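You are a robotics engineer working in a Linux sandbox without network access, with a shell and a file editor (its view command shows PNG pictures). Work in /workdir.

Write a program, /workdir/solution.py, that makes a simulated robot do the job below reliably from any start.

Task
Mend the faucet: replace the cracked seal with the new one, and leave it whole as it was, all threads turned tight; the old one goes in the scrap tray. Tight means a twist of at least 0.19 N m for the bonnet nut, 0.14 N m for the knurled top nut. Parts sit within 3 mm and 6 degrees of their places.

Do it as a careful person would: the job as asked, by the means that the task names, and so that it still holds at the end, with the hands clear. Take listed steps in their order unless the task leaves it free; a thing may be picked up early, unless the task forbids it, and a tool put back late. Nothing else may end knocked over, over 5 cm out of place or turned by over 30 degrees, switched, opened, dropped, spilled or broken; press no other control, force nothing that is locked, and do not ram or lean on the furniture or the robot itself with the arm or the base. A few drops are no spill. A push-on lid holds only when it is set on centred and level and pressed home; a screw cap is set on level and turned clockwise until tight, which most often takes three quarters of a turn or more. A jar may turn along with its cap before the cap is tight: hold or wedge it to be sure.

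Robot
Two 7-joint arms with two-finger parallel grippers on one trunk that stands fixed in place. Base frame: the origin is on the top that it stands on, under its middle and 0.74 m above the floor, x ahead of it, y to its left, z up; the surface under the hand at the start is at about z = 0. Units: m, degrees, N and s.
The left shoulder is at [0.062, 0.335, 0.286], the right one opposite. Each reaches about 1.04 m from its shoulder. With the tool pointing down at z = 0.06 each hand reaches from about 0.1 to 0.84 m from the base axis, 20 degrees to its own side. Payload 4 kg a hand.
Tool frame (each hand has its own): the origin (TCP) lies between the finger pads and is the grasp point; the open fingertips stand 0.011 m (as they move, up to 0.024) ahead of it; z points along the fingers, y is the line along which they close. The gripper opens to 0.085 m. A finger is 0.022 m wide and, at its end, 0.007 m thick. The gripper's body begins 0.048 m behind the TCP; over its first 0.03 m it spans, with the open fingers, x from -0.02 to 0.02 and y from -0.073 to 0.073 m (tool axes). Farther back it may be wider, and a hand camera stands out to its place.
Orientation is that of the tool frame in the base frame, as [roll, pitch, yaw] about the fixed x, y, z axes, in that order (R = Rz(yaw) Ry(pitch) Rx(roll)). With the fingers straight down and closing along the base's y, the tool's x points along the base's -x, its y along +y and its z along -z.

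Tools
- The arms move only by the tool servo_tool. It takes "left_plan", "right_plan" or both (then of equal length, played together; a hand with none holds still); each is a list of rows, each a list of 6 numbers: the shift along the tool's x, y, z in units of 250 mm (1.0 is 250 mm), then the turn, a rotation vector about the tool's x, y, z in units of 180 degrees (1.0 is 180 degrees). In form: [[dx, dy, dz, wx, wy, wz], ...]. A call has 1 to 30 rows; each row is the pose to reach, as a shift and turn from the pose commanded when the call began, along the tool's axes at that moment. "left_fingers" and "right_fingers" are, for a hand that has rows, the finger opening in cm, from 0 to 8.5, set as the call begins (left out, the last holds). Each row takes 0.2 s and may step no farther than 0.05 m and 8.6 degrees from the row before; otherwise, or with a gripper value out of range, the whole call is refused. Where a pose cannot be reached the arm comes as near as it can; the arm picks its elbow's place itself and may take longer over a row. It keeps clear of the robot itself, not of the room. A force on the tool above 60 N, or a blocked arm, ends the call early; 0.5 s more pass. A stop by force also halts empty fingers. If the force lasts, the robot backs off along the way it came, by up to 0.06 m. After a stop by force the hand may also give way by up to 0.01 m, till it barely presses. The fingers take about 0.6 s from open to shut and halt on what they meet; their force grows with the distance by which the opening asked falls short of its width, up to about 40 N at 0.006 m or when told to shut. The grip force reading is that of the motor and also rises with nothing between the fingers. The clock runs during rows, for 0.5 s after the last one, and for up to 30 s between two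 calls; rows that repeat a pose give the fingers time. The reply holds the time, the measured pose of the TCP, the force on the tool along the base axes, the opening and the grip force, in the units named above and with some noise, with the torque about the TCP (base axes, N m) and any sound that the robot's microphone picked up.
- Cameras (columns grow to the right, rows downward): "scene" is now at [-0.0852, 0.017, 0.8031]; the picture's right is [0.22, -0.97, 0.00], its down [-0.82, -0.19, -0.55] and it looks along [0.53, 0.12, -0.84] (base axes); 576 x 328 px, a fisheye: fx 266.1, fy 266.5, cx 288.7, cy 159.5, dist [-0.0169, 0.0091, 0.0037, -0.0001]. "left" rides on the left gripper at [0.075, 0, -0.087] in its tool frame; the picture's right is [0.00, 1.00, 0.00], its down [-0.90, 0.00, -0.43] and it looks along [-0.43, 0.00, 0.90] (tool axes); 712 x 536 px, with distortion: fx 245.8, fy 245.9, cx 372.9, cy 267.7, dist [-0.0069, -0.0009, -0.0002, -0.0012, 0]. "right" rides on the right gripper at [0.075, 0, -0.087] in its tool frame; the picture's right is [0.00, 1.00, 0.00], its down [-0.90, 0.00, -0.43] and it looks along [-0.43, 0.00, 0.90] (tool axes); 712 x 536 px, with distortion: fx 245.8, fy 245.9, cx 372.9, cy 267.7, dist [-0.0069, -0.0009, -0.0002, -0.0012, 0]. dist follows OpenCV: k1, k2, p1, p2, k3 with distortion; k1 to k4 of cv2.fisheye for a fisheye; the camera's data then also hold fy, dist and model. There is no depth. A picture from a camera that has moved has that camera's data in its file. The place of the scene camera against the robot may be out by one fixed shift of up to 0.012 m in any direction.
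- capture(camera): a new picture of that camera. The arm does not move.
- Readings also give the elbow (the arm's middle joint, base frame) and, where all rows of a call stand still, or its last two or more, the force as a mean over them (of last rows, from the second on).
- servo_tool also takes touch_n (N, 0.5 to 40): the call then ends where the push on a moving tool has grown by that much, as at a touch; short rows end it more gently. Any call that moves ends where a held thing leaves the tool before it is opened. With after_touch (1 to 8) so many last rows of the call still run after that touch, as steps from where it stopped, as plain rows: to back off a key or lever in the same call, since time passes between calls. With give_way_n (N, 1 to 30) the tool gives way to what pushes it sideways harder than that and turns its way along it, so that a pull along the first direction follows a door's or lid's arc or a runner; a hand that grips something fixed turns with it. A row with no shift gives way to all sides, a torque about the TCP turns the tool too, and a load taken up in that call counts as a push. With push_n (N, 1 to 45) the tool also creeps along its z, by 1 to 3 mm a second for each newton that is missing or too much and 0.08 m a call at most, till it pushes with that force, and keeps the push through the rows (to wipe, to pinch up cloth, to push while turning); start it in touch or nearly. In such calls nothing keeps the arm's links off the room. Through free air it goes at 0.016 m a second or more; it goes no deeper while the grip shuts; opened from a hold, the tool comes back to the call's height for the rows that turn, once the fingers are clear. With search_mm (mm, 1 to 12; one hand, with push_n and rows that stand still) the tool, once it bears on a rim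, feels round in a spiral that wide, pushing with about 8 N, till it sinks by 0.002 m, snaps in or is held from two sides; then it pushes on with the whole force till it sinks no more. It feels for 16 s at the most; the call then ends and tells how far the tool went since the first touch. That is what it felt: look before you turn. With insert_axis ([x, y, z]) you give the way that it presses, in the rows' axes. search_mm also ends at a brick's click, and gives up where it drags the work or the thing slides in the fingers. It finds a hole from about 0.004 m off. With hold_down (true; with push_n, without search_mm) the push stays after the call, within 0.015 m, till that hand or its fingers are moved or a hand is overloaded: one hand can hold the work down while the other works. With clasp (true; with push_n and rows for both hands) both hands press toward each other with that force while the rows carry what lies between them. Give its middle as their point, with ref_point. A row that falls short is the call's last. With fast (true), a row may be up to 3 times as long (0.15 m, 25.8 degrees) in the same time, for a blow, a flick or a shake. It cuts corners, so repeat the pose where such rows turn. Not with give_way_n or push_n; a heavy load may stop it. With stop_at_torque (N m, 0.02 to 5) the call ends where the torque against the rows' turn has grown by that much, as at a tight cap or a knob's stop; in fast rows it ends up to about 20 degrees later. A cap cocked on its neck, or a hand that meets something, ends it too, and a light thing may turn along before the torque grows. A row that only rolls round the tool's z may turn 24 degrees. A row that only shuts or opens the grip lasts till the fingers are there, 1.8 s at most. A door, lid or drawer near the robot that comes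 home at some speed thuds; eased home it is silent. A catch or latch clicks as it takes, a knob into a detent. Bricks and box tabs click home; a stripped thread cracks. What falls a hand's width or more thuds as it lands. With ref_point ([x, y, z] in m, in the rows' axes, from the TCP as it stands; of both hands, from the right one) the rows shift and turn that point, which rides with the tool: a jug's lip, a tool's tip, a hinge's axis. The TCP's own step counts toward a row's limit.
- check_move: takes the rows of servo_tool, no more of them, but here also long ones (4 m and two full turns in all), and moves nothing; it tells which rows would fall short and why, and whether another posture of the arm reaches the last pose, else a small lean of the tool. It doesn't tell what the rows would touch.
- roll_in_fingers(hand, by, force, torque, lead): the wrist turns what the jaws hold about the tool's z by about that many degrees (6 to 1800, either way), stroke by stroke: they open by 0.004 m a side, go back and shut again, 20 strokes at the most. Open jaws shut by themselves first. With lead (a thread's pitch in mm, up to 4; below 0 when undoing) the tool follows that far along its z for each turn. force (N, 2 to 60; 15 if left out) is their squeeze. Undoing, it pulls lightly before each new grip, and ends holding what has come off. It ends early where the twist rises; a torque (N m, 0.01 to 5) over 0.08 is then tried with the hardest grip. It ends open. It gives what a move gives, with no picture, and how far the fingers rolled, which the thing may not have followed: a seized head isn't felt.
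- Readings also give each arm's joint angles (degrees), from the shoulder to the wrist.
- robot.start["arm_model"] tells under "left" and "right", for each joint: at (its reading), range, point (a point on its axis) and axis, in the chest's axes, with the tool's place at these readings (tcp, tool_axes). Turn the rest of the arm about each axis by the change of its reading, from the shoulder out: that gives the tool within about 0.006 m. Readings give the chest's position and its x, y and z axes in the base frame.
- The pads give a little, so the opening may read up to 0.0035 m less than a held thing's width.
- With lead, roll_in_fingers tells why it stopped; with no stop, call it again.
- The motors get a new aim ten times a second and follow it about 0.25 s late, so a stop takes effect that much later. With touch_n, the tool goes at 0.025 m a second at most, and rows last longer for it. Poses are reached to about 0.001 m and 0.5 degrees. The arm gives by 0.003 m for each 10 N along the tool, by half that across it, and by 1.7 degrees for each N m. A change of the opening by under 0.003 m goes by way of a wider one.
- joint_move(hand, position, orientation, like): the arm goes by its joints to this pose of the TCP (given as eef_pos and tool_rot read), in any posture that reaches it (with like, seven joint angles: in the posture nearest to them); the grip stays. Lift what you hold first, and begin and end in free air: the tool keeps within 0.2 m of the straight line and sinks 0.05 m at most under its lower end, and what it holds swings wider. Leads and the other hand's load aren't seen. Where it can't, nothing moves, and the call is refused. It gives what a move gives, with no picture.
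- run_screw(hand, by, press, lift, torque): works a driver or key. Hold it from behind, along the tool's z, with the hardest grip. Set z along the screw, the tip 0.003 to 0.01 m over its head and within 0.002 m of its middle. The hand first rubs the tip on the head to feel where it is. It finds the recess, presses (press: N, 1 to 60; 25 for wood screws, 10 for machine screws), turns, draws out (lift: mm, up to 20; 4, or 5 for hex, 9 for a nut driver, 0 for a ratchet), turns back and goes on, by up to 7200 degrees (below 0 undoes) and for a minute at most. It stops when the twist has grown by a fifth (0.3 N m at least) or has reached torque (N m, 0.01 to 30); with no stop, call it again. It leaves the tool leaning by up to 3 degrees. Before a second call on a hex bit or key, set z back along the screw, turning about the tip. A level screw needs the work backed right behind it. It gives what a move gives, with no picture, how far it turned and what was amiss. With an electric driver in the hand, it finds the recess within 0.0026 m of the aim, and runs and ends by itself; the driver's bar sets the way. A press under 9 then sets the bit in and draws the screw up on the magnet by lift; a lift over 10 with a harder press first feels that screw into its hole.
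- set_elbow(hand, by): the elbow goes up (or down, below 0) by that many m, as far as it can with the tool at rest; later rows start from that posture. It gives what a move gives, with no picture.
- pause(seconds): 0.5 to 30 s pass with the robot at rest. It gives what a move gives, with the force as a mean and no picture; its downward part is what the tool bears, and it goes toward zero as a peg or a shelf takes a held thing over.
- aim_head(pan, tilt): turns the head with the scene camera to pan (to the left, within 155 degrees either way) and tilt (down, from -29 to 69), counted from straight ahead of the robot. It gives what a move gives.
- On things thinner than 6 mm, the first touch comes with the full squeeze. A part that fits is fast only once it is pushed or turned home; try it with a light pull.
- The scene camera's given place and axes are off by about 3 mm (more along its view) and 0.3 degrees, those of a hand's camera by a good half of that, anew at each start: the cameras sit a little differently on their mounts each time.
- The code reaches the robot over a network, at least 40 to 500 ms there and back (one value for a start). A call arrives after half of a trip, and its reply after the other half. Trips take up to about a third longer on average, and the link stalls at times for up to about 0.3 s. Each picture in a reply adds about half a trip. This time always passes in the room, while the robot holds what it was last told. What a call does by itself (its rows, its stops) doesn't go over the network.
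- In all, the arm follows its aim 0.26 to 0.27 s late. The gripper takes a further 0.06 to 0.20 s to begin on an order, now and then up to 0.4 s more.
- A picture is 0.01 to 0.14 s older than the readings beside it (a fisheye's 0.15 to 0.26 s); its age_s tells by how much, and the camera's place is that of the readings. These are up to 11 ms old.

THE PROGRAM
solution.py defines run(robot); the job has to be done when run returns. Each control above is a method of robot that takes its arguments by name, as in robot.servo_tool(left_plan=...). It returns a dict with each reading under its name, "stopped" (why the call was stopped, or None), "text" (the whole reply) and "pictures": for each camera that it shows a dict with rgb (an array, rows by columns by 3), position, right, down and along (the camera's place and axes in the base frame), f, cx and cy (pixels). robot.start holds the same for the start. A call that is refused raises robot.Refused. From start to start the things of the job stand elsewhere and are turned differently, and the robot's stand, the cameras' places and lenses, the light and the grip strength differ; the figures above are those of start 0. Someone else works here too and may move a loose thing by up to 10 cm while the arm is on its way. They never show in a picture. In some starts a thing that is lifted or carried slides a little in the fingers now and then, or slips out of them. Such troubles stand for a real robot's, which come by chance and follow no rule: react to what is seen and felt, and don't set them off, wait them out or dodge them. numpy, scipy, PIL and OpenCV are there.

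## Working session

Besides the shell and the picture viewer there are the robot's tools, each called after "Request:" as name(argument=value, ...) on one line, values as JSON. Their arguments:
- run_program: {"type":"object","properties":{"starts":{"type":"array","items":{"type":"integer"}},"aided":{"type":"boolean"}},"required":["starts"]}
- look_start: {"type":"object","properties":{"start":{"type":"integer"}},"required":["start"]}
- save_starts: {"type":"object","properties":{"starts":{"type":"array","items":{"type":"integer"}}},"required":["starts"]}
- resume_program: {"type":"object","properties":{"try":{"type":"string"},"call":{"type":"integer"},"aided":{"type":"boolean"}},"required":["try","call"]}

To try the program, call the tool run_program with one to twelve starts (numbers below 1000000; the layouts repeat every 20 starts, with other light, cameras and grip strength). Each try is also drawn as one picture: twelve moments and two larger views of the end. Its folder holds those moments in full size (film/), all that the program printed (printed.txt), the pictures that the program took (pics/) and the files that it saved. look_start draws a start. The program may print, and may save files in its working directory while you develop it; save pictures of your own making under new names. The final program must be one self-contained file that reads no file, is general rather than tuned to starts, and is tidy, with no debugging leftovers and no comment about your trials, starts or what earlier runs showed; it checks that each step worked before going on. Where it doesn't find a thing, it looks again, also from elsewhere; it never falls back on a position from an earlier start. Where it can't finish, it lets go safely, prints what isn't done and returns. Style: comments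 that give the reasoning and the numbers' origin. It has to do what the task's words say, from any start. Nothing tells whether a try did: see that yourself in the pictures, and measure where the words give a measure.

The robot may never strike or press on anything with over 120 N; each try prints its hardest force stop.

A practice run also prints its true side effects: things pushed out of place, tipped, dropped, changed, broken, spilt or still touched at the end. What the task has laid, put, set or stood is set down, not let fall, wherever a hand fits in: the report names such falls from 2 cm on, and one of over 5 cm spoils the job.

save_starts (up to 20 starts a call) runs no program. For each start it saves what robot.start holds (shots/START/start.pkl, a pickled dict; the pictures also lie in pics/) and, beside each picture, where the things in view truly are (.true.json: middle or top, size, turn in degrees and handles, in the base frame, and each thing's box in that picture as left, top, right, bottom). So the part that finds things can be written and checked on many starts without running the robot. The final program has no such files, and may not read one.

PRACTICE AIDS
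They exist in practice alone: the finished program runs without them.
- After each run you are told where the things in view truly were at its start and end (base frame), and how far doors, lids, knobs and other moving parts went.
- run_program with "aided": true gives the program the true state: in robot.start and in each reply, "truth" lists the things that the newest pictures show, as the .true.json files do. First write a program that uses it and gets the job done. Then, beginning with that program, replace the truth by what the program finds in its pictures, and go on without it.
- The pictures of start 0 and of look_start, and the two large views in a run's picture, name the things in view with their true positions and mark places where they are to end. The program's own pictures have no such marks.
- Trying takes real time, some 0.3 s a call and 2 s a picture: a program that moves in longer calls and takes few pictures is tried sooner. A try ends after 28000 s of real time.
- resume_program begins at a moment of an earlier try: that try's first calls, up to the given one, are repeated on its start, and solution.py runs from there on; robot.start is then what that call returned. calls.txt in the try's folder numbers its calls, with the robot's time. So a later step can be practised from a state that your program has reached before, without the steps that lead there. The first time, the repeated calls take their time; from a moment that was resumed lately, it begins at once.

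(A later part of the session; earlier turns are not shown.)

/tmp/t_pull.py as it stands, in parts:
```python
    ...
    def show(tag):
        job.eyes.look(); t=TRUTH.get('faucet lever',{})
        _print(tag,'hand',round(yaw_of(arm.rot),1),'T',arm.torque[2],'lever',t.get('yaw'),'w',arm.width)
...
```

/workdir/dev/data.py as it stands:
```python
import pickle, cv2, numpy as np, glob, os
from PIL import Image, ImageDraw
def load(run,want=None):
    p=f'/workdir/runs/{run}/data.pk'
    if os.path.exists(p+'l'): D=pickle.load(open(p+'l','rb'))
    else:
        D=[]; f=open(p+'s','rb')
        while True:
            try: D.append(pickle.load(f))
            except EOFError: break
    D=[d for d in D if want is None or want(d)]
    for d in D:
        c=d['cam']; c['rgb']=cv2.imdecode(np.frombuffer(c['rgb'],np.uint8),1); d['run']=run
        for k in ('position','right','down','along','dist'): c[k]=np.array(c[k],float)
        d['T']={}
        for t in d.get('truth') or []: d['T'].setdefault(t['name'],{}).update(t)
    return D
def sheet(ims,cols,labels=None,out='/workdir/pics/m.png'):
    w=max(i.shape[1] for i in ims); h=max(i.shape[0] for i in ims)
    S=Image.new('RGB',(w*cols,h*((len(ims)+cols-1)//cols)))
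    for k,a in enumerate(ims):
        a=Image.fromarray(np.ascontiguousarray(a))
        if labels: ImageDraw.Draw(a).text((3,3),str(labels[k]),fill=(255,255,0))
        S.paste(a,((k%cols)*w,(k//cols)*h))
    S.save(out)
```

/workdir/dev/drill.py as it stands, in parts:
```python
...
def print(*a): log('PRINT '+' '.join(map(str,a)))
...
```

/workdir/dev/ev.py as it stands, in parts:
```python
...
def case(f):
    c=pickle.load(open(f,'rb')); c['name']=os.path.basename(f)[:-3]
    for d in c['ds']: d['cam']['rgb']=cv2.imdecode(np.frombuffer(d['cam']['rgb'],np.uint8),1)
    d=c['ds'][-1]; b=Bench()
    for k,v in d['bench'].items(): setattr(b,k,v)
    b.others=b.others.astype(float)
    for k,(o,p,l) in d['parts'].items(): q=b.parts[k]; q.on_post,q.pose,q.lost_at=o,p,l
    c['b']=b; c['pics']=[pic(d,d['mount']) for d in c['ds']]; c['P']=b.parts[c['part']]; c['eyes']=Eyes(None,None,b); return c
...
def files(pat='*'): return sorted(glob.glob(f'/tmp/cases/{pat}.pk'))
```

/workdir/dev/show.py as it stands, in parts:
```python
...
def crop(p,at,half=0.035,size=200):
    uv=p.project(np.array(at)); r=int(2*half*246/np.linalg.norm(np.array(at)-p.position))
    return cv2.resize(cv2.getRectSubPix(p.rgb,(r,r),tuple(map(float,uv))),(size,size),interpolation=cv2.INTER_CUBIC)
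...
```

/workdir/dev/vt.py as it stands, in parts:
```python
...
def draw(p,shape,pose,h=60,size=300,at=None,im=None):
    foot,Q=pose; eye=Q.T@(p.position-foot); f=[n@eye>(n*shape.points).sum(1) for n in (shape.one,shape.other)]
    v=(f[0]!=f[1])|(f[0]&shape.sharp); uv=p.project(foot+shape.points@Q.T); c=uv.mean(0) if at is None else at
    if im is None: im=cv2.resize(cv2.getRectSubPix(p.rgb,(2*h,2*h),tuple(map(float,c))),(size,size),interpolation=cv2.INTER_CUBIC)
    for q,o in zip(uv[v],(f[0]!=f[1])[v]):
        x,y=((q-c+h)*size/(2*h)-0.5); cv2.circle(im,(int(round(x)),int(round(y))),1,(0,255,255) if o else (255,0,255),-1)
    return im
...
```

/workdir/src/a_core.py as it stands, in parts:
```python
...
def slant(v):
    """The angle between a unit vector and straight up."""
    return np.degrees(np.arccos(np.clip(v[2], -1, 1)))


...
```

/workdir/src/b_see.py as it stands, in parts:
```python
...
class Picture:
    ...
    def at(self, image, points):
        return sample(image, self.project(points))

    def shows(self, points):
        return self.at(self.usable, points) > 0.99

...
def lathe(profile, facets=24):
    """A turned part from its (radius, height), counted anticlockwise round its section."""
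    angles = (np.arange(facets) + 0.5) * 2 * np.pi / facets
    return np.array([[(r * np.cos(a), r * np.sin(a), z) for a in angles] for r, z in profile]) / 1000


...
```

```bash
cd /workdir; cat src/f_job.py; cat dev/tail.py; cat dev/build.sh
```

```text
# ---------------------------------------------------------------- the job

STROKE = 150        # a stroke rolls the wrist this far to either side of its middle
FIRST_STROKE = 232  # a full call of rows that also shift
ATTEMPTS = 12


class Job(Handler):
    def __init__(self, robot):
        super().__init__(robot)
        self.idle_arm = Arm(robot, "right")
        self.attempt = 0

    # ------------------------------------------------------------ getting to know the place

    def clear_view(self):
        """Both hands go up and to their sides, with the elbows high, out of the head camera's way."""
        for arm in (self.idle_arm, self.arm):
            side = np.sign(arm.shoulder[1])
            arm.rise(max(arm.aim[0][2], 0.40))
            arm.travel(np.array([0.33, 0.33 * side, 0.42]), pointing(90 - 45 * side), fingers=0.085)
            arm.relax()

    def survey(self):
        """The head finds the faucet's board to a centimetre, the hand's camera to a millimetre, and touch does the rest."""
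        arm, bench, eyes = self.arm, self.bench, self.eyes
        self.clear_view()
        pan = (0, 30, -30, 70, -70)[self.attempt % 5]
        scene = eyes.overview(pan)
        rough = eyes.find_board([scene], 0.5 * rot_z(pan)[:, 0], 0.6)[0]
        lookout = arm.drawn_in(at_height(rough, 0.3))
        arm.travel(lookout, pointing(arm.yaw_for(lookout, -90)), rest=2)
        pictures = [eyes.look()]
        board = eyes.find_board(pictures, rough, 0.15)
        eyes.place_faucet(pictures, board)
        over = arm.drawn_in(bench.place(0, 0, CARRY))
        for winding in (-135, -45, 45, 135):
            arm.travel(over, pointing(arm.yaw_for(over, winding)), rest=2)
            pictures.append(eyes.look())
        board = eyes.calibrate(pictures[1:], board)
        eyes.place_faucet(pictures[1:], board)
        scene.position += board[0] - rough
        if not eyes.find_tray(pictures, bench.axis, 0.6):
            raise Mishap("the scrap tray is not in the pictures")
        eyes.map_others(pictures + [scene])
        self.feel_axis()
        seal = bench.parts["new seal"]
        score, seal.pose = eyes.find(seal, pictures[1:], bench.axis, 0.5)
        if score < SEEN:
            seal.lose(bench.axis)
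            self.search(seal)

    def feel_axis(self):
        """Two grips on the top nut, a quarter turn apart: each pulls the hand onto the post's axis."""
        arm, bench, nut = self.arm, self.bench, self.bench.parts["top nut"]
        for winding in (STROKE - 90, STROKE):
            self.grip(nut, nut.work_grasps, arm.yaw_for(bench.axis, winding))
            across = at_height(arm.rot[:, 1], 0)
            bench.axis = bench.axis + across * (across @ (arm.pos + 0.016 * arm.rot[:, 2] - bench.axis))
            self.let_go()

    # ------------------------------------------------------------ threads

    def over_thread(self, foot_z):
        """The hand's pose, at its present yaw, for a nut whose foot is at this height."""
        return compose((self.bench.place(0, 0, foot_z), rot_z(yaw_of(self.arm.aim[1]))), self.arm.hold.kind.pose)

    def stroke(self, foot_z, winding, step=23.5, **guards):
        """Shuts on the nut and rolls to this winding. The arm's give turns a height beside the nut's own into a pull or a push."""
        arm = self.arm
        start = self.over_thread(foot_z)
        return arm.play([arm.aim] * 2 + [start] + rolled(start, winding - arm.winding(), step), 0, bound=True, **guards)

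    def roll_back(self, foot_z, winding):
        """Opens a little, and rolls the hand round the nut for the next stroke."""
        arm = self.arm
        poses = [arm.aim] + straight(arm.aim, *self.over_thread(foot_z))
        arm.play(poses + rolled(poses[-1], winding - arm.winding()), arm.hold.width + 0.012, rest=0)

    def thread_holds(self):
        """A 7 mm lift. While the thread holds, the hand stays behind, and the arm's give turns the lift into some 12 N."""
        arm, before = self.arm, self.arm.pos[2]
        arm.rise(before + 0.007, rest=3, bound=True)
        holds = arm.force[2] < -5 or arm.pos[2] < before + 0.003
        if holds:
            arm.rise(before, bound=True)
        return holds

    def unscrew(self, nut):
        turned = 0
        while turned < 2 * THREAD_TURNS * 360:
            turned += self.arm.winding() + STROKE
            foot_z = nut.seat + nut.pitch * min(turned / 360, THREAD_TURNS)
            self.stroke(foot_z, -STROKE)
            if turned > THREAD_TURNS * 360 and not self.thread_holds():
                return
            self.roll_back(foot_z, STROKE)
        raise Mishap("it does not come loose")

    def screw_in(self, nut):
        """The nut stands on the start of its thread, perhaps off the hand's axis, so the first stroke goes round the post's."""
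        arm, axis = self.arm, self.bench.axis
        pressed, R = arm.pos - 0.0015 * UP, arm.aim[1]
        first = [(axis + rot_z(-a) @ (pressed - axis), rot_z(-a) @ R) for a in range(0, FIRST_STROKE + 1, 8)]
        if arm.play(first, rest=0, bound=True, stop_at_torque=0.2) or not self.thread_holds():
            raise Mishap("it does not take its thread")
        nut.on_post, to_go = True, THREAD_TURNS * 360 - FIRST_STROKE
        while to_go > -THREAD_TURNS * 360:
            foot_z = nut.seat + nut.pitch * max(0, to_go) / 360
            self.roll_back(foot_z, -STROKE)
            # A stop takes effect 0.25 s late, so the last stroke goes slowly. Fast ones shake the reading by up to 0.15 N m.
            step, limit = (23.5, 0.25) if to_go > 2 * STROKE + 45 else (6, 0.11)
            if self.stroke(foot_z - nut.pitch, STROKE, step, stop_at_torque=limit) and self.tighten(nut):
                return
            to_go -= arm.winding() + STROKE
        raise Mishap("it does not get tight")

    def tighten(self, nut):
        """Turns on in steps of 4 degrees and reads the twist at rest after each; says whether the nut is tight.
        A reading is good to 0.04 N m, so the aim is twice what the task asks. Weak fingers slip a little below that."""
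        arm, twists = self.arm, []
        for _ in range(25):
            if arm.winding() > WRIST_ROLL:
                self.roll_back(nut.seat, 0)
                arm.grip(0)
            arm.play(rolled(arm.aim, 4), rest=3, bound=True)
            twists.append(arm.torque[2])
            if twists[-1] > 2 * nut.least_twist + 0.08 or len(twists) > 1 and np.mean(twists[-2:]) > 2 * nut.least_twist:
                return True
            if len(twists) > 5 and np.mean(twists[-4:]) < 0.06:
                return False
        return np.mean(twists[-8:]) > 1.2 * nut.least_twist

    # ------------------------------------------------------------ onto the post

    def post_poses(self, part):
        """The level part on its seat. A leaning hand comes best from the side away from the lever,
        and a nut's strokes begin with the wrist wound back."""
        bench = self.bench
        yaw = self.arm.yaw_for(bench.axis, -STROKE) if part.pitch else bench.heading + 90
        turn = rot_z(yaw if part.turn is None else bench.heading + part.turn)
        return alike(part, (bench.place(0, 0, part.seat), turn), yaw)[:1 if part.pitch else 7]

    def slide_on(self, part, turn, depth):
        """Lowers the held part onto the post until its foot is at `depth`."""
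        bench, touch = self.bench, part.touch
        self.bring(bench.place(0, 0, 0.145), turn, rest=2)
        # The picture tells that to 2 mm; should it mislead, the later attempts go by touch alone.
        if self.attempt < 3 and self.eyes.slide(part, self.held_pose()) > max(0.004, part.height / 4):
            raise Mishap("it has slid in the fingers")
        self.bring(bench.place(0, 0, part.entry + 0.005), turn, touch_n=touch)
        self.feel_into(bench.axis, turn, max(depth - 0.002, part.entry - 0.006), touch, hole_search(0.0014, 19))
        stalls = 0
        while self.held_height() > depth + 0.0012 and stalls < 3:
            # The post has pulled the hand into line; following it keeps the part from binding.
            foot = self.held_pose()[0]
            if foot[2] > depth + 0.006:
                self.bring(at_height(foot, depth + 0.004), turn, touch_n=touch * (1.5 + stalls / 2))
            else:
                self.bring(at_height(foot, depth - 0.003), turn, 0.0015, touch_n=touch * (1 + stalls / 2))
            stalls = stalls + 1 if self.held_height() > foot[2] - 0.0005 else 0
        if self.held_height() > depth + 0.004:
            raise Mishap("it does not slide down to its seat")

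    # ------------------------------------------------------------ the steps

    def fetch(self, part, wanted, yaw):
        """Takes a part up with one of the wanted grasps; where it lies badly for them, another grasp moves it first."""
        arm, bench = self.arm, self.bench
        if not wanted:
            raise Mishap("the hand has no way to bring it to its place")
        for _ in range(5):
            if part.on_post:
                grasps = sorted(part.work_grasps, key=lambda grasp: grasp not in wanted)
                self.grip(part, grasps, arm.yaw_for(bench.axis, STROKE) if part.pitch else bench.heading + 90)
                if part.pitch:
                    self.unscrew(part)
            else:
                self.grip(part, wanted + part.other_grasps, yaw)
            self.lift()
            if arm.hold.kind in wanted:
                return
            self.stow(wanted)
        raise Mishap("it does not come to lie so that it can be gripped")

    def remove(self, part):
        """Takes a part off the faucet and puts it by."""
        bench = self.bench
        if not (part.on_post or part.pose):
            self.search(part)
        if part.pose and bench.is_put_by(part):
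            return
        wanted = part.work_grasps
        if part.name == "spout":
            wanted = self.serving(part, self.peg_poses(part), wanted)
        self.fetch(part, wanted, bench.heading + 90)
        self.stow(wanted)

    def tray_poses(self):
        """In its middle, or toward a side where that is out of reach."""
        shifts = [(0, 0, TRAY_FLOOR), (0.018, 0, TRAY_FLOOR), (-0.018, 0, TRAY_FLOOR), (0, 0.01, TRAY_FLOOR), (0, -0.01, TRAY_FLOOR)]
        return [(spot, rot_z(yaw)) for spot in placed(np.array(shifts), self.bench.tray) for yaw in turns_near(self.bench.heading + 90)]

    def scrap(self, seal):
        arm, bench = self.arm, self.bench
        if not (seal.on_post or seal.pose):
            self.search(seal)
        # It is to be set down, so even if it has fallen into the tray it is taken up again, as long as there is hope of that.
        if seal.pose and bench.in_tray(placed(seal.shape.points, seal.pose), 0.003).all() and (self.attempt > 8 or not seal.fell):
            return
        wanted = self.serving(seal, self.tray_poses(), seal.work_grasps + seal.other_grasps)
        self.fetch(seal, wanted, bearing(bench.tray[0] - arm.shoulder) + 180)
        for _ in range(3):
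            plan, tray = self.choose(seal, self.tray_poses(), [arm.hold], -0.002), bench.tray[0]
            if not plan:
                break
            self.hop(*plan.hand, rest=2)
            if self.eyes.find_tray([self.eyes.look()], tray, 0.2) and apart(tray, bench.tray[0]) < 0.006:
                self.set_down(plan)
                arm.move(arm.aim[0] + 0.04 * UP, rest=2)
                self.eyes.confirm(seal)
                return
        raise Mishap("the tray is not where it was")

    def install(self, part):
        poses = self.post_poses(part)
        self.fetch(part, self.serving(part, poses, part.work_grasps), bearing(poses[0][1][:, 0]))
        plan = self.choose(part, poses, [self.arm.hold], -0.004)
        if not plan:
            raise Mishap("the hand has no room at the post")
        self.hop(*plan.hand)
        self.slide_on(part, plan.pose[1], part.seat + (THREAD_TURNS * part.pitch + 0.0005 if part.pitch else 0))
        if part.pitch:
            self.screw_in(part)
        part.on_post = True
        if part.turn is not None:
            # Spout and lever are left a little ahead, since the nut over them drags them back by 2 to 6 degrees.
            self.bring(self.held_pose()[0], rot_z(3.5) @ plan.pose[1], bound=True)
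        self.let_go()

    def withdraw(self):
        p = self.arm.drawn_in(self.bench.place(0, -0.1, 0.28))
        self.hop(p, pointing(self.arm.yaw_for(p, 0)), fingers=0.085)

    # ------------------------------------------------------------ when a step goes wrong

    def regroup(self, part):
        """Frees the hand: a loose part in it is put by, and the place of any other is no longer trusted."""
        arm = self.arm
        if arm.hold and not arm.hold.part.on_post:
            self.lift()
            self.stow(arm.hold.part.work_grasps)
        else:
            arm.hold = None
            arm.grip(min(0.085, max(arm.width + 0.008, part.width + 0.016 if part else 0.04)))
            arm.move(arm.aim[0] + APPROACH * way_out(arm.rot), touch_n=15)
            if part and part.pose:
                part.lose(part.pose[0])
        arm.relax()

    def persist(self, name, step, *part):
        for self.attempt in range(ATTEMPTS):
            try:
                if self.attempt:
                    self.regroup(*part or [None])
                return step(*part)
            except (Mishap, self.arm.robot.Refused) as mishap:
                print(f"{name}: {mishap}")
        raise Trouble(f"it went wrong {ATTEMPTS} times")

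    def steps(self):
        nut, lever, dome, bonnet, ring, spout, old_seal, new_seal = self.bench.parts.values()
        outer = [nut, lever, dome, bonnet, ring, spout]
        return ([("find the faucet, the tray and the new seal", self.survey)]
                + [(f"take off the {part.name}", self.remove, part) for part in outer]
                + [("put the cracked seal in the tray", self.scrap, old_seal)]
                + [(f"put on the {part.name}", self.install, part) for part in [new_seal] + outer[::-1]]
                + [("take the hand away", self.withdraw)])

    def give_up(self):
        """Leaves the hand empty and clear. What cannot be put by is lowered where it is until it bears on something."""
        arm = self.arm
        with suppress(Mishap, Trouble):
            self.regroup(None)
        with suppress(Mishap):
            if arm.hold:
                arm.rise(0.02, touch_n=4)
                self.let_go()
            arm.rise(max(arm.aim[0][2], CARRY), touch_n=15)


def run(robot):
    job = Job(robot)
    steps = job.steps()
    for k, step in enumerate(steps):
        try:
            job.persist(*step)
        except Trouble as trouble:
            job.give_up()
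            print(f"Stopped, as {trouble}. Not done: {'; '.join(name for name, *_ in steps[k:])}.")
            return
    print("The faucet has its new seal and is whole again; the cracked seal lies in the tray.")


# ================= DEV TAIL =================
import pickle, sys, traceback, time
NAMES={'top nut':'knurled top nut','lever':'faucet lever','dome':'dome trim','bonnet nut':'bonnet nut','glide ring':'glide ring','spout':'swivel spout','cracked seal':'cracked seal','new seal':'new seal'}
CALLS=[0]; LAST=[{}]; JOB=[None]; TRUTH={}; NPIC=[0]; SAVE=[True]
def stack():
    f=sys._getframe(2); n=[]
    while f:
        c=f.f_code.co_name
        if c not in('wrapped','f','run','_run','persist','<module>','<listcomp>','<genexpr>') and f.f_code.co_filename==stack.__code__.co_filename: n.append(c)
        f=f.f_back
    return '<'.join(n[:5])
def fmt(x):
    if isinstance(x,Part): return x.name
    if isinstance(x,Plan): return f'Plan({fmt(x.pose)} hand yaw {yaw_of(x.hand[1]):.0f} lean {slant(-x.hand[1][:,2]):.0f} back {1000*np.linalg.norm(x.hand[0]-compose(x.pose,x.grasp.pose)[0]):.1f})'
    if isinstance(x,np.ndarray) and x.shape==(3,3): return f'[x{bearing(x[:,0]):.1f} sl{slant(x[:,2]):.0f}]'
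    if isinstance(x,np.ndarray) and x.size<=4: return str((1000*x).round(1).tolist())
    if isinstance(x,tuple) and len(x)<=3: return '('+' '.join(map(fmt,x))+')'
    if isinstance(x,(float,np.floating)): return f'{x:.4g}'
    if isinstance(x,(bool,np.bool_,int,str,type(None))): return str(x)
    return '.'
def log(text):
    a=JOB[0].arm if JOB[0] else None
    with open('log.txt','a') as f: f.write(f"c{CALLS[0]} t={LAST[0].get('time_s')} {text}"+(f" | p={fmt(a.pos)} F={a.force.tolist()} w={1000*a.width:.1f} J7={a.last_joint:.0f} el={LAST[0].get('left_elbow',[0,0,0])[2]}" if a else '')+'\n')
def truth_of(part):
    t=TRUTH.get(NAMES[part.name])
    if not t: return ''
    c=np.array(t['centre'])
    mid={'lever':[0.03,0,0.0085],'spout':[0.0685,0,0.0365]}.get(part.name,[0,0,part.height/2])
    return c,t,np.array(mid)
def versus(part,pose):
    r=truth_of(part)
    if not r or pose is None: return ''
    c,t,mid=r
    return f" ERR {fmt(placed(mid,pose)-c)} true {t['centre']} yaw {t['yaw']} tilt {t['tilt']}"
class Counting:
    def __init__(s,robot): s.r=robot; s.start=robot.start; s.Refused=robot.Refused
    def __getattr__(s,name):
        def f(**kw):
            try: r=getattr(s.r,name)(**kw)
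            except s.Refused as e:
                log(f'REFUSED {name} {stack()} {e}'); raise
            CALLS[0]+=1
            if 'time_s' in r and 'left_eef_pos' in r: LAST[0]=r
            if name=='capture':
                TRUTH.clear()
                for t in r.get('truth') or []: TRUTH.setdefault(t['name'],{}).update(t)
                j=JOB[0]; a=j.arm; b=j.bench; NPIC[0]+=1
                if SAVE[0]:
                    c=dict(r['pictures'][kw['camera']]); c['rgb']=cv2.imencode('.png',c['rgb'])[1].tobytes()
                    d=dict(tag=stack(),n=NPIC[0],cam=c,truth=r.get('truth'),p=a.pos,R=a.rot,w=a.width,call=CALLS[0],mount=j.eyes.mount_error,hold=(a.hold.part.name,a.hold.pose) if a.hold else None,
                        bench=dict(axis=b.axis,heading=b.heading,tray=b.tray,outline=b.outline,others=b.others.astype(np.float32)),parts={k:(p.on_post,p.pose,p.lost_at) for k,p in b.parts.items()})
                    with open('data.pks','ab') as g: pickle.dump(d,g)
                log(f"PIC {NPIC[0]} {stack()}"+(versus(a.hold.part,j.held_pose()) if a.hold else ''))
            else:
                extra=[l for l in r['text'].split('\n') if not l.startswith(('time_s','left_','right_','chest','head pan','left joints allow','right joints allow','stops so')) and 'as much as was asked' not in l and l.strip()]
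                if extra and not (name=='check_move' and 'fall short' not in r['text']):
                    with open('log.txt','a') as g: g.write(f'c{CALLS[0]} !! {name} {stack()} '+' | '.join(extra)[:300]+'\n')
            return r
        return f
def trace(cls,name,after=None,before=False):
    inner=getattr(cls,name)
    def wrapped(self,*a,**k):
        if before: log(f"> {name} {' '.join(map(fmt,a))}")
        r=inner(self,*a,**k)
        if not before: log(f"< {name} {' '.join(x for x in map(fmt,a) if x!='.')} = {fmt(r)}"+(after(self,a,r) if after else ''))
        return r
    setattr(cls,name,wrapped)
_fit=Shape.fit; SCORES=[]
def _logfit(s,*a,**k):
    r=_fit(s,*a,**k); SCORES.append(r); return r
Shape.fit=_logfit
def scores(n): return ' SC '+' '.join(f'{s:.2f}' for s,_ in SCORES[-n:])
for n in('remove','scrap','install','regroup','search','give_up','hang_on_peg','set_down','unscrew'): trace(Job,n,before=True)
trace(Job,'grip',lambda s,a,r:f' {fmt(s.held_pose())} lean {slant(-s.arm.rot[:,2]):.0f} yaw {yaw_of(s.arm.rot):.0f} work {s.arm.hold.kind in a[0].work_grasps}')
for n in('let_go','thread_holds','feel_axis'): trace(Job,n,lambda s,a,r:f' axis {fmt(s.bench.axis)} hd {s.bench.heading:.2f}' if not s.arm.hold and r is None else '')
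trace(Job,'tighten',lambda s,a,r:f' T {s.arm.torque[2]}')
trace(Job,'slide_on',lambda s,a,r:f' foot {fmt(s.held_pose())}')
trace(Job,'feel_into',lambda s,a,r:f' foot {fmt(s.held_pose()[0])} taps {TAPS[0]}')
TAPS=[0]; _hs=hole_search
def hole_search(step,count):
    TAPS[0]=0
    for o in _hs(step,count): TAPS[0]+=1; yield o
trace(Eyes,'find',lambda s,a,r:scores(6)+versus(a[0],r[1]))
trace(Eyes,'slide'); trace(Eyes,'is_bare'); trace(Eyes,'find_tray',lambda s,a,r:scores(1)+fmt(s.bench.tray)); trace(Eyes,'find_board',lambda s,a,r:scores(1))
_confirm=Eyes.confirm
def confirm(s,part):
    old=part.pose
    try: return _confirm(s,part)
    finally: log(f"< confirm {part.name}{scores(1)} off {fmt(SCORES[-1][1][0]-old[0])}{versus(part,SCORES[-1][1])}")
Eyes.confirm=confirm
_print=print
def print(*a): _print(f"[c{CALLS[0]}]",*a); log('PRINT '+' '.join(map(str,a)))
_init=Job.__init__
def init(s,robot): _init(s,robot); JOB[0]=s
Job.__init__=init
_run=run
def run(robot):
    t0=time.process_time()
    try: _run(Counting(robot))
    except Exception:
        log('EXC '+traceback.format_exc()); _print('EXC',traceback.format_exc()[-600:])
    log(f'END cpu {time.process_time()-t0:.0f}')
#!/bin/bash
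# build.sh [final | extra.py]
cd /workdir
if [ "$1" = final ]; then cat src/[a-f]_*.py > solution.py; else cat src/[a-f]_*.py dev/tail.py $1 > solution.py; fi
python3 -m py_compile solution.py && wc -l solution.py
```

```bash
cd /workdir; cat dev/chaos.py dev/drill.py; cat dev/st.sh dev/ev.py dev/show.py dev/evf.py dev/evs.py dev/fs.py
```

```text
# ---- chaos: deliberate drops while carrying
CH={'n':None,'count':{},'rng':None,'p':0.55,'max':2}
_lift=Job.lift
def lift(s):
    _lift(s)
    if CH['rng'] is None: CH['rng']=np.random.default_rng(int(s.arm.robot.start['pictures']['scene']['rgb'].sum())+SEED)
    name=s.arm.hold.part.name; CH['n']=None
    if CH['count'].get(name,0)<CH['max'] and CH['rng'].random()<CH['p'] and (not ONLY or name in ONLY): CH['n']=int(CH['rng'].integers(1,24))
Job.lift=lift
_play=Arm.play
def play(s,poses,fingers=None,rest=1,bound=False,**guards):
    if s.hold and CH['n'] is not None and not bound and not guards and not s.hold.part.on_post:
        if CH['n']<=min(len(poses),29):
            k=CH['n']; CH['n']=None; part=s.hold.part; CH['count'][part.name]=CH['count'].get(part.name,0)+1
            if k>2: _play(s,poses[:k-2],rest=0)
            hold,s.hold=s.hold,None
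            _play(s,poses[max(0,k-2):k+1],hold.width+CH['rng'].choice([0.004,0.02]),rest=2)
            s.hold=hold; log(f'CHAOS drop {part.name}')
            _play(s,[s.aim],0,rest=3)
            log('CHAOS still held'); return _play(s,straight(s.aim,*poses[min(k,len(poses)-1)])+poses[k+1:],fingers,rest)
        CH['n']-=len(poses)
    return _play(s,poses,fingers,rest,bound,**guards)
Arm.play=play
_let=Job.let_go
def let_go(s): CH['n']=None; return _let(s)
Job.let_go=let_go
def print(*a):
    log('PRINT '+' '.join(map(str,a)))
    if a[0].startswith(('Stopped','The faucet')): _print(f"[c{CALLS[0]}]",a[0][:110],CH['count'])
SEED=0; ONLY=()

# ---- drill: drop parts again and again, look at them, take them up
def print(*a): log('PRINT '+' '.join(map(str,a)))
def _run(robot):
    job=Job(robot); steps=job.steps(); P=job.bench.parts; arm=job.arm; b=job.bench
    rng=np.random.default_rng(int(robot.start['pictures']['scene']['rgb'].sum()))
    for step in steps[:1+LAST_OFF]: job.persist(*step)
    names=list(DRILL); k=int(rng.integers(9))
    while LAST[0]['time_s']<LIMIT and names:
        k+=1; part=P[names[k%len(names)]]; job.attempt=0
        try:
            job.grip(part,part.work_grasps+part.other_grasps,0); job.lift()
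            spot=arm.drawn_in(b.place(rng.uniform(-0.1,0.15),rng.uniform(-0.03,0.2),CARRY))
            if not b.is_open(spot,0.1): spot=arm.drawn_in(b.place(0,0.07,CARRY))
            job.hop(spot,arm.aim[1],rest=2); job.eyes.look()
            if rng.random()<0.7:
                R=pointing(arm.yaw_for(spot,0),-rng.uniform(40,75)); q=arm.drawn_in(spot,R[:,2]); arm.travel(q,R)
            hold,arm.hold=arm.hold,None; arm.grip(hold.width+0.02); part.lose(arm.pos,True); log(f'CHAOS drop {part.name}')
            arm.relax(); job.search(part)
        except Trouble as t:
            print('TROUBLE',part.name,t); names=[n for n in names if n!=part.name]
        except (Mishap,robot.Refused) as m:
            print(part.name+':',m)
            with suppress(Mishap,Trouble): job.regroup(part)
DRILL=['lever','dome','top nut','bonnet nut','lever']; LAST_OFF=4; LIMIT=1300
#!/bin/bash
# st.sh run from to : the story of a run
awk -v a=${2:-0} -v b=${3:-9999} '{c=substr($1,2)+0} c>=a && c<=b' /workdir/runs/$1/log.txt | grep -E "PRINT|CHAOS|< find |< grip|set_down|hang_on|EXC|force|blocked|is_bare  = False${4:+|$4}" | sed -E 's/ t=[0-9.]*//; s/left hand//g; s/, /,/g; s/  */ /g; s/ F=[^ ]*//; s/ J7=.*//; s/ SC [0-9. ]*/ /; s/(PRINT) [^:]*:/\1/; s/; the commanded.*//; s/(\.[0-9][0-9])[0-9]+ \(/\1 (/; s/([0-9]+)\.[0-9]([],])/\1\2/g; s/(find .*)\| p=.*/\1/; s/(set_down .*)\| p=.*/\1/; s/(grip .*)\| p=[^ ]*/\1/; s/ -?[0-9.]+ = None//' | cut -c1-170
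exec(open('/workdir/dev/vt.py').read())
class Stub: pass
def case(f):
    c=pickle.load(open(f,'rb')); c['name']=os.path.basename(f)[:-3]
    for d in c['ds']: d['cam']['rgb']=cv2.imdecode(np.frombuffer(d['cam']['rgb'],np.uint8),1)
    d=c['ds'][-1]; b=Bench()
    for k,v in d['bench'].items(): setattr(b,k,v)
    b.others=b.others.astype(float)
    for k,(o,p,l) in d['parts'].items(): q=b.parts[k]; q.on_post,q.pose,q.lost_at=o,p,l
    c['b']=b; c['pics']=[pic(d,d['mount']) for d in c['ds']]; c['P']=b.parts[c['part']]; c['eyes']=Eyes(None,None,b); return c
MID={'lever':[0.03,0,0.0085],'spout':[0.0685,0,0.0365]}
def judge(c,pose):
    t=c['t']; P=c['P']
    if not t: return None
    mid=placed(np.array(MID.get(P.name,[0,0,P.height/2])),pose); e=np.linalg.norm(mid-t['centre']); s=slant(pose[1][:,2])
    da=abs(s-t['tilt']) if len(P.rests)>1 else min(abs(s-t['tilt']),abs(180-s-t['tilt']))
    return e,da
def files(pat='*'): return sorted(glob.glob(f'/tmp/cases/{pat}.pk'))
exec(open('/workdir/dev/ev.py').read())
def crop(p,at,half=0.035,size=200):
    uv=p.project(np.array(at)); r=int(2*half*246/np.linalg.norm(np.array(at)-p.position))
    return cv2.resize(cv2.getRectSubPix(p.rgb,(r,r),tuple(map(float,uv))),(size,size),interpolation=cv2.INTER_CUBIC)
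def close(part):
    out=[]
    for f in files('02*'+part):
        c=pickle.load(open(f,'rb')); t=c['t']
        if t and apart(np.array(t['centre']),c['near'])<0.08 and c['reach']<0.3: out.append((t['tilt'],f))
    return sorted(out)
exec(open('/workdir/dev/ev.py').read())
from multiprocessing import Pool
def work(f):
    c=case(f); t0=time.process_time(); sc,pose=c['eyes'].find(c['P'],c['pics'],c['near'],c['reach']); t=c['t']
    return dict(name=c['name'],part=c['part'],score=sc,pose=pose,j=judge(c,pose),t=t,off=t and float(abs(np.array(t['centre'])-c['near'])[:2].max()/c['reach']),dist=t and float(apart(np.array(t['centre']),c['near'])),reach=c['reach'],cpu=time.process_time()-t0)
if __name__=='__main__':
    L=[f for pat in sys.argv[2:] for f in files(pat)]
    pickle.dump(Pool(2).map(work,L,1),open(sys.argv[1],'wb'))
import pickle,sys,numpy as np
R=pickle.load(open(sys.argv[1],'rb')); print(len(R),'cpu',np.mean([r['cpu'] for r in R]).round(1))
for part in sorted({r['part'] for r in R}):
    S=[r for r in R if r['part']==part]; ok=[r for r in S if r['j'] and r['j'][0]<0.008 and r['j'][1]<20]
    tilt=[r for r in S if r['j'] and r['j'][0]<0.015 and r not in ok] if 0 else [r for r in S if r['j'] and r['j'][0]<0.015 and not(r['j'][0]<0.008 and r['j'][1]<20)]
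    false=[r for r in S if not r['j'] or r['j'][0]>=0.015]
    print(f"== {part}: ok {len(ok)} low",[round(float(x),2) for x in sorted(r['score'] for r in ok)[:6]],'med',np.median([r['score'] for r in ok]).round(2))
    print('  wrong way:',' '.join(f"{r['name'][2:10]}({r['t']['tilt']}>{np.degrees(np.arccos(np.clip(r['pose'][1][2,2],-1,1))):.0f},{r['score']:.2f},e{1000*r['j'][0]:.0f},d{1000*r['dist']:.0f},r{r['reach']:.1f})" for r in tilt))
    print('  missed:',' '.join(f"{r['name'][2:10]}({r['score']:.2f},d{1000*r['dist']:.0f},r{r['reach']:.1f})" for r in false if r['t'] and r['off']<0.9))
    print('  absent:',' '.join(f"{r['name'][2:10]}({r['score']:.2f})" for r in sorted(false,key=lambda r:-r['score']) if not(r['t'] and r['off']<0.9))[:300])
# builds the offline set of find() cases: pictures, bench, part, truth
exec(open('/workdir/dev/vt.py').read())
import re
def cases(run):
    D={d['n']:d for d in load(run)}; pics=[]; out=[]; prev=None
    for l in open(f'/workdir/runs/{run}/log.txt'):
        m=re.search(r' PIC (\d+) look<views',l)
        if m: pics.append(int(m[1]))
        if 'CHAOS drop' in l or '< grip' in l: prev=None
        m=re.search(r'< find ([a-z ]+) \[([^]]*)\] ([0-9.]+) = \(([0-9.-]+) \(\[([^]]*)\] \[x(\S+) sl(\d+)',l)
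        if m and len(pics)>=3 and pics[-1] in D:
            ds=[D[n] for n in pics[-3:]]; pics=[]; t=None
            for d in ds: t=d['T'].get(N[m[1]]) or t
            out.append(dict(run=run,call=ds[-1]['call'],part=m[1],near=np.array(eval('['+m[2]+']'))/1000,reach=float(m[3]),ds=ds,t=t,old=(float(m[4]),np.array(eval('['+m[5]+']'))/1000,int(m[7]))))
    return out
if __name__=='__main__':
    os.makedirs('/tmp/cases',exist_ok=True); seen={}
    for run in sorted(os.path.basename(p) for a in sys.argv[1:] for p in glob.glob(f'/workdir/runs/{a}_*')):
        for c in cases(run):
            t=c['t']; key=(run,c['part'],tuple(np.round(t['centre'],2)) if t else None, c['reach']>0.3, bool(t) and apart(np.array(t['centre']),c['near'])<0.08)
            seen[key]=seen.get(key,0)+1
            if seen[key]>(1 if t else 2): continue
            for d in c['ds']: d['cam']['rgb']=cv2.imencode('.png',d['cam']['rgb'])[1].tobytes(); d.pop('truth')
            pickle.dump(c,open(f"/tmp/cases/{run[:3]}_{run[9:]}_{c['call']:03d}_{c['part'].split()[0]}.pk",'wb'))
```

```bash
cd /workdir; cat dev/vt.py dev/ed.py; ls /tmp/cases | sed -E 's/.*_([a-z]+)\.pk/\1/' | sort | uniq -c; (OMP_NUM_THREADS=1 python3 dev/evf.py /tmp/r2.pk '*lever' '*dome' '*bonnet' > /tmp/r2.out 2>&1 &) ; python3 dev/evs.py /tmp/r1.pk
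```

```text
import sys,os,time,pickle,glob; sys.path.insert(0,'/workdir/dev')
from data import load, sheet
for _f in sorted(glob.glob('/workdir/src/[a-f]_*.py')):
    exec(open(_f).read())
N={'top nut':'knurled top nut','lever':'faucet lever','dome':'dome trim','bonnet nut':'bonnet nut','glide ring':'glide ring','spout':'swivel spout','cracked seal':'cracked seal','new seal':'new seal'}
RUNS=sorted(os.path.basename(p) for p in glob.glob('/workdir/runs/01[56]_*'))
PARTS=make_parts()
def pic(d,mount=np.zeros(3)):
    c=dict(d['cam']); c['position']=c['position']+mount@np.array([c['right'],c['down'],c['along']])
    p=Picture(c,grid(at_height(d['p'],0),0.25,0.005),[placed(x,(d['p'],d['R'])) for x in hand_outlines(d['w'])]); p.rgb=c['rgb']; return p
def draw(p,shape,pose,h=60,size=300,at=None,im=None):
    foot,Q=pose; eye=Q.T@(p.position-foot); f=[n@eye>(n*shape.points).sum(1) for n in (shape.one,shape.other)]
    v=(f[0]!=f[1])|(f[0]&shape.sharp); uv=p.project(foot+shape.points@Q.T); c=uv.mean(0) if at is None else at
    if im is None: im=cv2.resize(cv2.getRectSubPix(p.rgb,(2*h,2*h),tuple(map(float,c))),(size,size),interpolation=cv2.INTER_CUBIC)
    for q,o in zip(uv[v],(f[0]!=f[1])[v]):
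        x,y=((q-c+h)*size/(2*h)-0.5); cv2.circle(im,(int(round(x)),int(round(y))),1,(0,255,255) if o else (255,0,255),-1)
    return im
def true_pose(d,name=None):
    name=name or d['part']; t=d['T'].get(N[name])
    if not t: return None
    c=np.array(t['centre'])
    if name=='lever': Q=rot_z(t['yaw']+90); return c-Q@[0.03,0,0.0085],Q
    if name=='spout': Q=rot_z(t['yaw'])@rot_y(t['tilt']); return c-Q@[0.0685,0,0.0365],Q
    return c-[0,0,t['size'][2]/2],np.eye(3)
def sub(f,a,b):
    s=open(f).read(); assert s.count(a)==1,(f,a,s.count(a)); open(f,'w').write(s.replace(a,b))
A,B,C,D,E,F=['/workdir/src/'+n for n in('a_core.py','b_see.py','c_bench.py','d_eyes.py','e_hand.py','f_job.py')]
     66 bonnet
      8 cracked
     58 dome
      7 glide
     81 lever
      9 new
      7 spout
     38 top
69 cpu 9.1
== cracked seal: ok 6 low [0.57, 0.62, 0.88, 0.88, 0.88, 0.89] med 0.88
  wrong way: 
  missed: 1_55_265(0.35,d63,r0.2)
  absent: 3_76_285(0.20)
== glide ring: ok 7 low [0.86, 0.95, 0.99, 1.0, 1.0, 1.01] med 1.0
  wrong way: 
  missed: 
  absent: 
== new seal: ok 5 low [1.01, 1.25, 1.25, 1.29, 1.3] med 1.25
  wrong way: 
  missed: 3_76_360(0.51,d61,r0.1) 3_76_377(0.60,d32,r0.2)
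  absent: 3_76_354(0.38) 3_76_348(0.36)
== spout: ok 5 low [0.38, 0.73, 0.74, 0.76, 0.81] med 0.74
  wrong way: 
  missed: 3_77_310(0.40,d102,r0.2) 3_77_323(0.45,d102,r0.4)
  absent: 
== top nut: ok 25 low [0.68, 0.7, 0.72, 0.74, 0.75, 0.75] med 0.8
  wrong way: 4_81_495(0>35,0.79,e5,d116,r0.2) 4_86_156(21>0,0.73,e4,d92,r0.2) 4_86_162(21>0,0.65,e4,d3,r0.1) 4_91_455(0>22,0.55,e4,d4,r0.1) 4_94_258(90>22,0.69,e5,d0,r0.1)
  missed: 4_81_222(0.75,d28,r0.2) 4_82_372(0.93,d4,r0.2) 4_91_302(0.59,d108,r0.2) 4_91_423(0.60,d158,r0.4) 4_98_336(0.64,d201,r0.2)
  absent: 4_85_478(0.71) 4_85_537(0.68) 4_80_263(0.64)
```

```bash
cd /workdir; cat > /tmp/v1.py <<'E'
exec(open('/workdir/dev/show.py').read())
R={r['name']:r for r in pickle.load(open('/tmp/r1.pk','rb'))}
ims=[]
for n in '024_81_222 024_82_372 024_91_302 024_98_336 024_85_478 024_80_263'.split():
    r=R[n+'_top']; c=case(f'/tmp/cases/{n}_top.pk'); t=c['t']
    print(n,round(r['score'],2),(1000*r['pose'][0]).round(),slant(r['pose'][1][:,2]).round(),'true',t and (t['centre'],t['tilt']),'axis',c['b'].axis.round(3),'near',c['near'].round(3))
    for p in c['pics']: ims.append(draw(p,c['P'].shape,r['pose'],50,200))
    for p in c['pics']: ims.append(crop(p,t['centre']) if t else np.zeros((200,200,3),np.uint8))
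sheet(ims,6)
E
python3 /tmp/v1.py; cat dev/data.py | tail -20
```

```text
024_81_222 0.75 [606. 112. 120.] 43.0 true ([0.591, 0.049, 0.012], 86) axis [0.6  0.11 0.  ] near [0.572 0.07  0.   ]
024_82_372 0.93 [165.  40. 120.] 23.0 true ([0.054, 0.091, 0.009], 0) axis [0.16 0.05 0.  ] near [0.052 0.088 0.   ]
024_91_302 0.59 [414. -78.   0.] 0.0 true ([0.368, 0.075, 0.009], 0) axis [0.45 0.06 0.  ] near [ 0.39  -0.031  0.   ]
024_98_336 0.64 [707.  69.  23.] 180.0 true ([0.812, -0.014, 0.012], 86) axis [0.6   0.109 0.   ] near [0.622 0.051 0.   ]
024_85_478 0.71 [582.  53.  12.] 90.0 true None axis [0.55 0.11 0.  ] near [0.624 0.051 0.   ]
024_80_263 0.64 [500. -36.  21.] 169.0 true ([0.501, -0.084, 0.009], 180) axis [0.5   0.059 0.   ] near [0.496 0.062 0.   ]
    else:
        D=[]; f=open(p+'s','rb')
        while True:
            try: D.append(pickle.load(f))
            except EOFError: break
    D=[d for d in D if want is None or want(d)]
    for d in D:
        c=d['cam']; c['rgb']=cv2.imdecode(np.frombuffer(c['rgb'],np.uint8),1); d['run']=run
        for k in ('position','right','down','along','dist'): c[k]=np.array(c[k],float)
        d['T']={}
        for t in d.get('truth') or []: d['T'].setdefault(t['name'],{}).update(t)
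    return D
def sheet(ims,cols,labels=None,out='/workdir/pics/m.png'):
    w=max(i.shape[1] for i in ims); h=max(i.shape[0] for i in ims)
    S=Image.new('RGB',(w*cols,h*((len(ims)+cols-1)//cols)))
    for k,a in enumerate(ims):
        a=Image.fromarray(np.ascontiguousarray(a))
        if labels: ImageDraw.Draw(a).text((3,3),str(labels[k]),fill=(255,255,0))
        S.paste(a,((k%cols)*w,(k//cols)*h))
    S.save(out)
```

View /workdir/pics/m.png

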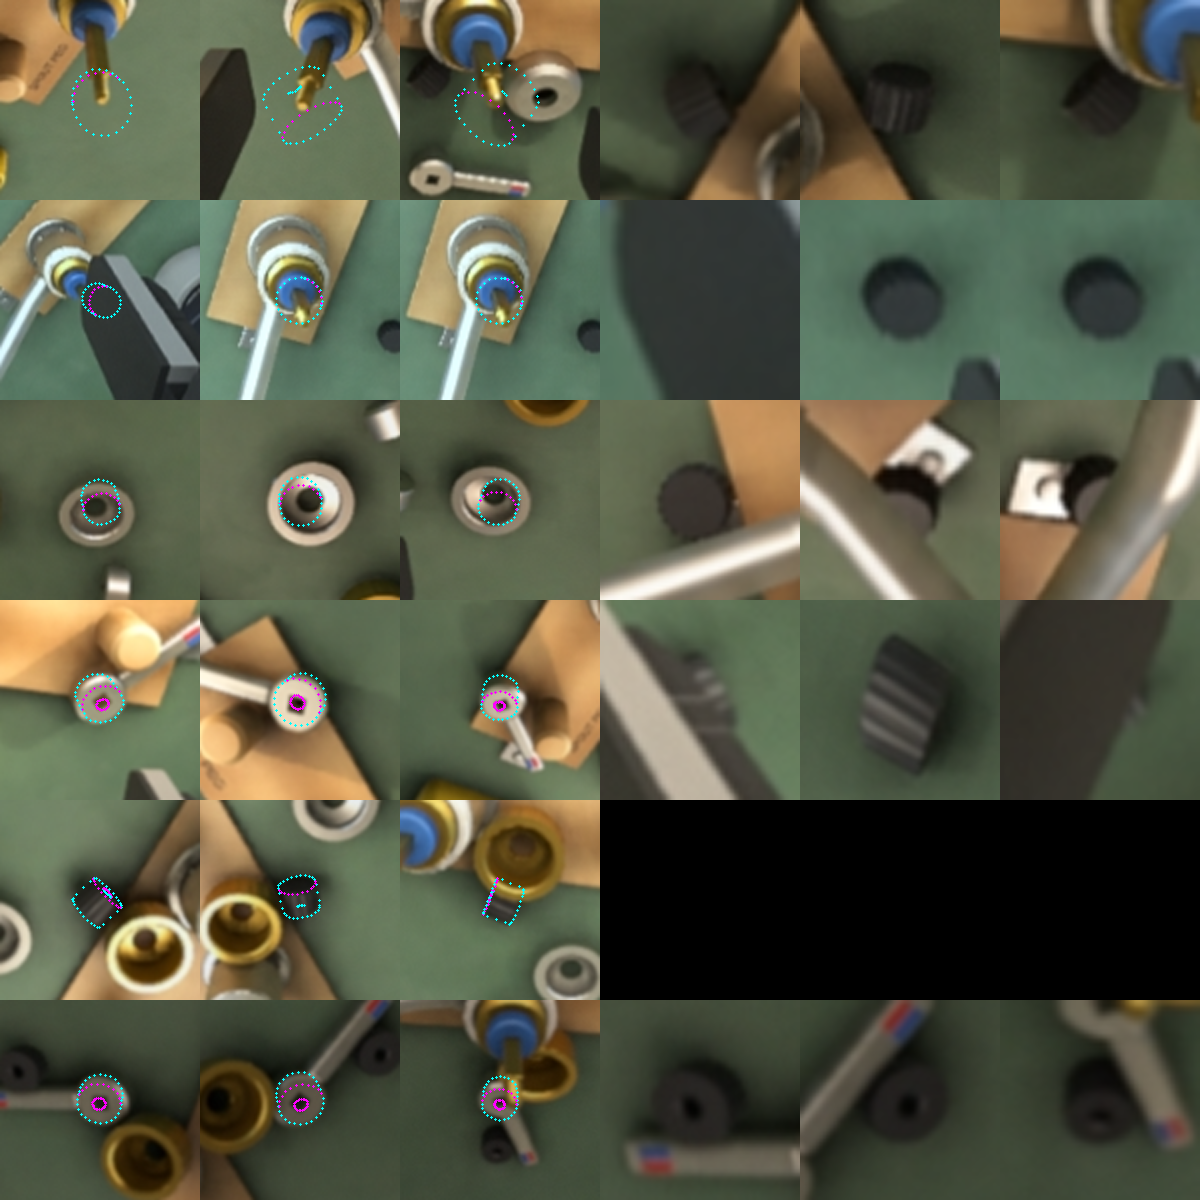

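```bash
cd /workdir; cat > /tmp/v2.py <<'E'
exec(open('/workdir/dev/show.py').read())
seen=set()
for f in files('024*top')+files('024*dome'):
    k=f.split('_')[1]
    if k in seen: continue
    seen.add(k); c=case(f); b=c['b']
    pts=b.axis+lathe([(8.5,83)],12)[0]
    for p in c['pics'][:1]:
        col=p.at(p.colour,pts)[p.shows(pts)]
        if len(col): print(k,np.median(col,0).round(2))
E
python3 /tmp/v2.py; ls runs | grep ^024; for r in $(ls runs | grep ^024); do echo "$r $(grep -E 'CHAOS drop|PRINT|< grip' runs/$r/log.txt | sed -E 's/^c[0-9]+ t=[0-9.]+ //; s/ \|.*//; s/< grip ([a-z]+).*/G/; s/CHAOS drop ([a-z]+).*/|\1/; s/PRINT ([a-z]).*no room.*/R\1/; s/PRINT ([a-z]).*get round.*/M\1/; s/PRINT TROUBLE.*/T/; s/PRINT.*/?/' | tr '\n' ' ' | cut -c12-)"; done
```

```text
80 [-0.04  0.54 -0.1 ]
81 [-0.11  0.56 -0.22]
82 [-0.25  0.63 -0.18]
83 [-0.3   0.64 -0.29]
84 [-0.26  0.62 -0.36]
85 [-0.27  0.64 -0.34]
86 [-0.23  0.63 -0.21]
87 [-0.3   0.65 -0.16]
88 [-0.17  0.59 -0.18]
91 [-0.28  0.66 -0.16]
94 [ 0.01  0.42 -0.23]
98 [-0.28  0.64 -0.14]
024_start80
024_start81
024_start82
024_start83
024_start84
024_start85
024_start86
024_start87
024_start88
024_start91
024_start94
024_start98
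024_start80  G |top G |bonnet Ml Ml G |dome G |top G |bonnet G |lever G |lever G ? ? G |bonnet Rl Rl G |dome G |top G |bonnet Rl Rl 
024_start81  G |lever G |lever G |dome ? G |top ? G |lever Rl G |dome Rt G |bonnet ? Rl Rl G |dome G |top G |bonnet Rl Rl G |dome G |top G |bonnet Rl 
024_start82  G |lever G |lever G ? G |top G ? Rl Rl G |dome Rt G ? Rl ? G ? Rt G ? Rl Rl G |dome Rt G ? Rl Rl G |dome Rt G |bonnet Rl 
024_start83  G |lever G |dome G |top ? Ml Ml G ? Rt G |bonnet Ml Ml Rd Rt ? Ml Ml G |dome Rt Rb Rl ? 
024_start84  ? G |lever G |dome G |top G |bonnet G |lever G |lever ? G |top Rb Rl Rl G |dome Rt Mb Rl Rl Md Mt Mb Rl Rl Md 
024_start85  G |top G |bonnet G |lever Rl G |dome Rt G |bonnet Rl Rl G ? Rt G |bonnet Rl Rl G |dome G ? Mb Rl Rl G |dome Rt Mb Rl Rl G ? Rt 
024_start86  G |top G |bonnet ? G |lever G |dome Rt Mb Ml Ml G |dome Mt Mb Ml Ml Md G ? G |bonnet G |lever G |lever G |dome 
024_start87  G |lever G |lever G |dome G |top ? G |lever Rl Rd Rt G |bonnet Rl Rl Rd Rt G |bonnet 
024_start88  G |dome G |top ? G |bonnet G |lever G |lever G |dome Rt G |bonnet Rl Rl G |dome Rt G |bonnet Rl Rl G |dome 
024_start91  G |lever Ml G |dome ? G |bonnet G |lever G |lever ? Mt G |bonnet G |lever Ml G |dome Mt G |bonnet Ml Rl 
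024_start94  G |top G |bonnet Ml G |lever ? G |dome G |top Mb G |lever G |lever G |dome Rt G |bonnet G |lever Rl G |dome Rt G |bonnet Rl Rl G ? Rt G |bonnet Rl 
024_start98  G |top G |bonnet G |lever Rl G |dome Rt G |bonnet Rl Rl G |dome Rt Rb Rl Rl G |dome Rt G |bonnet Rl Rl ? Rt G |bonnet 
```

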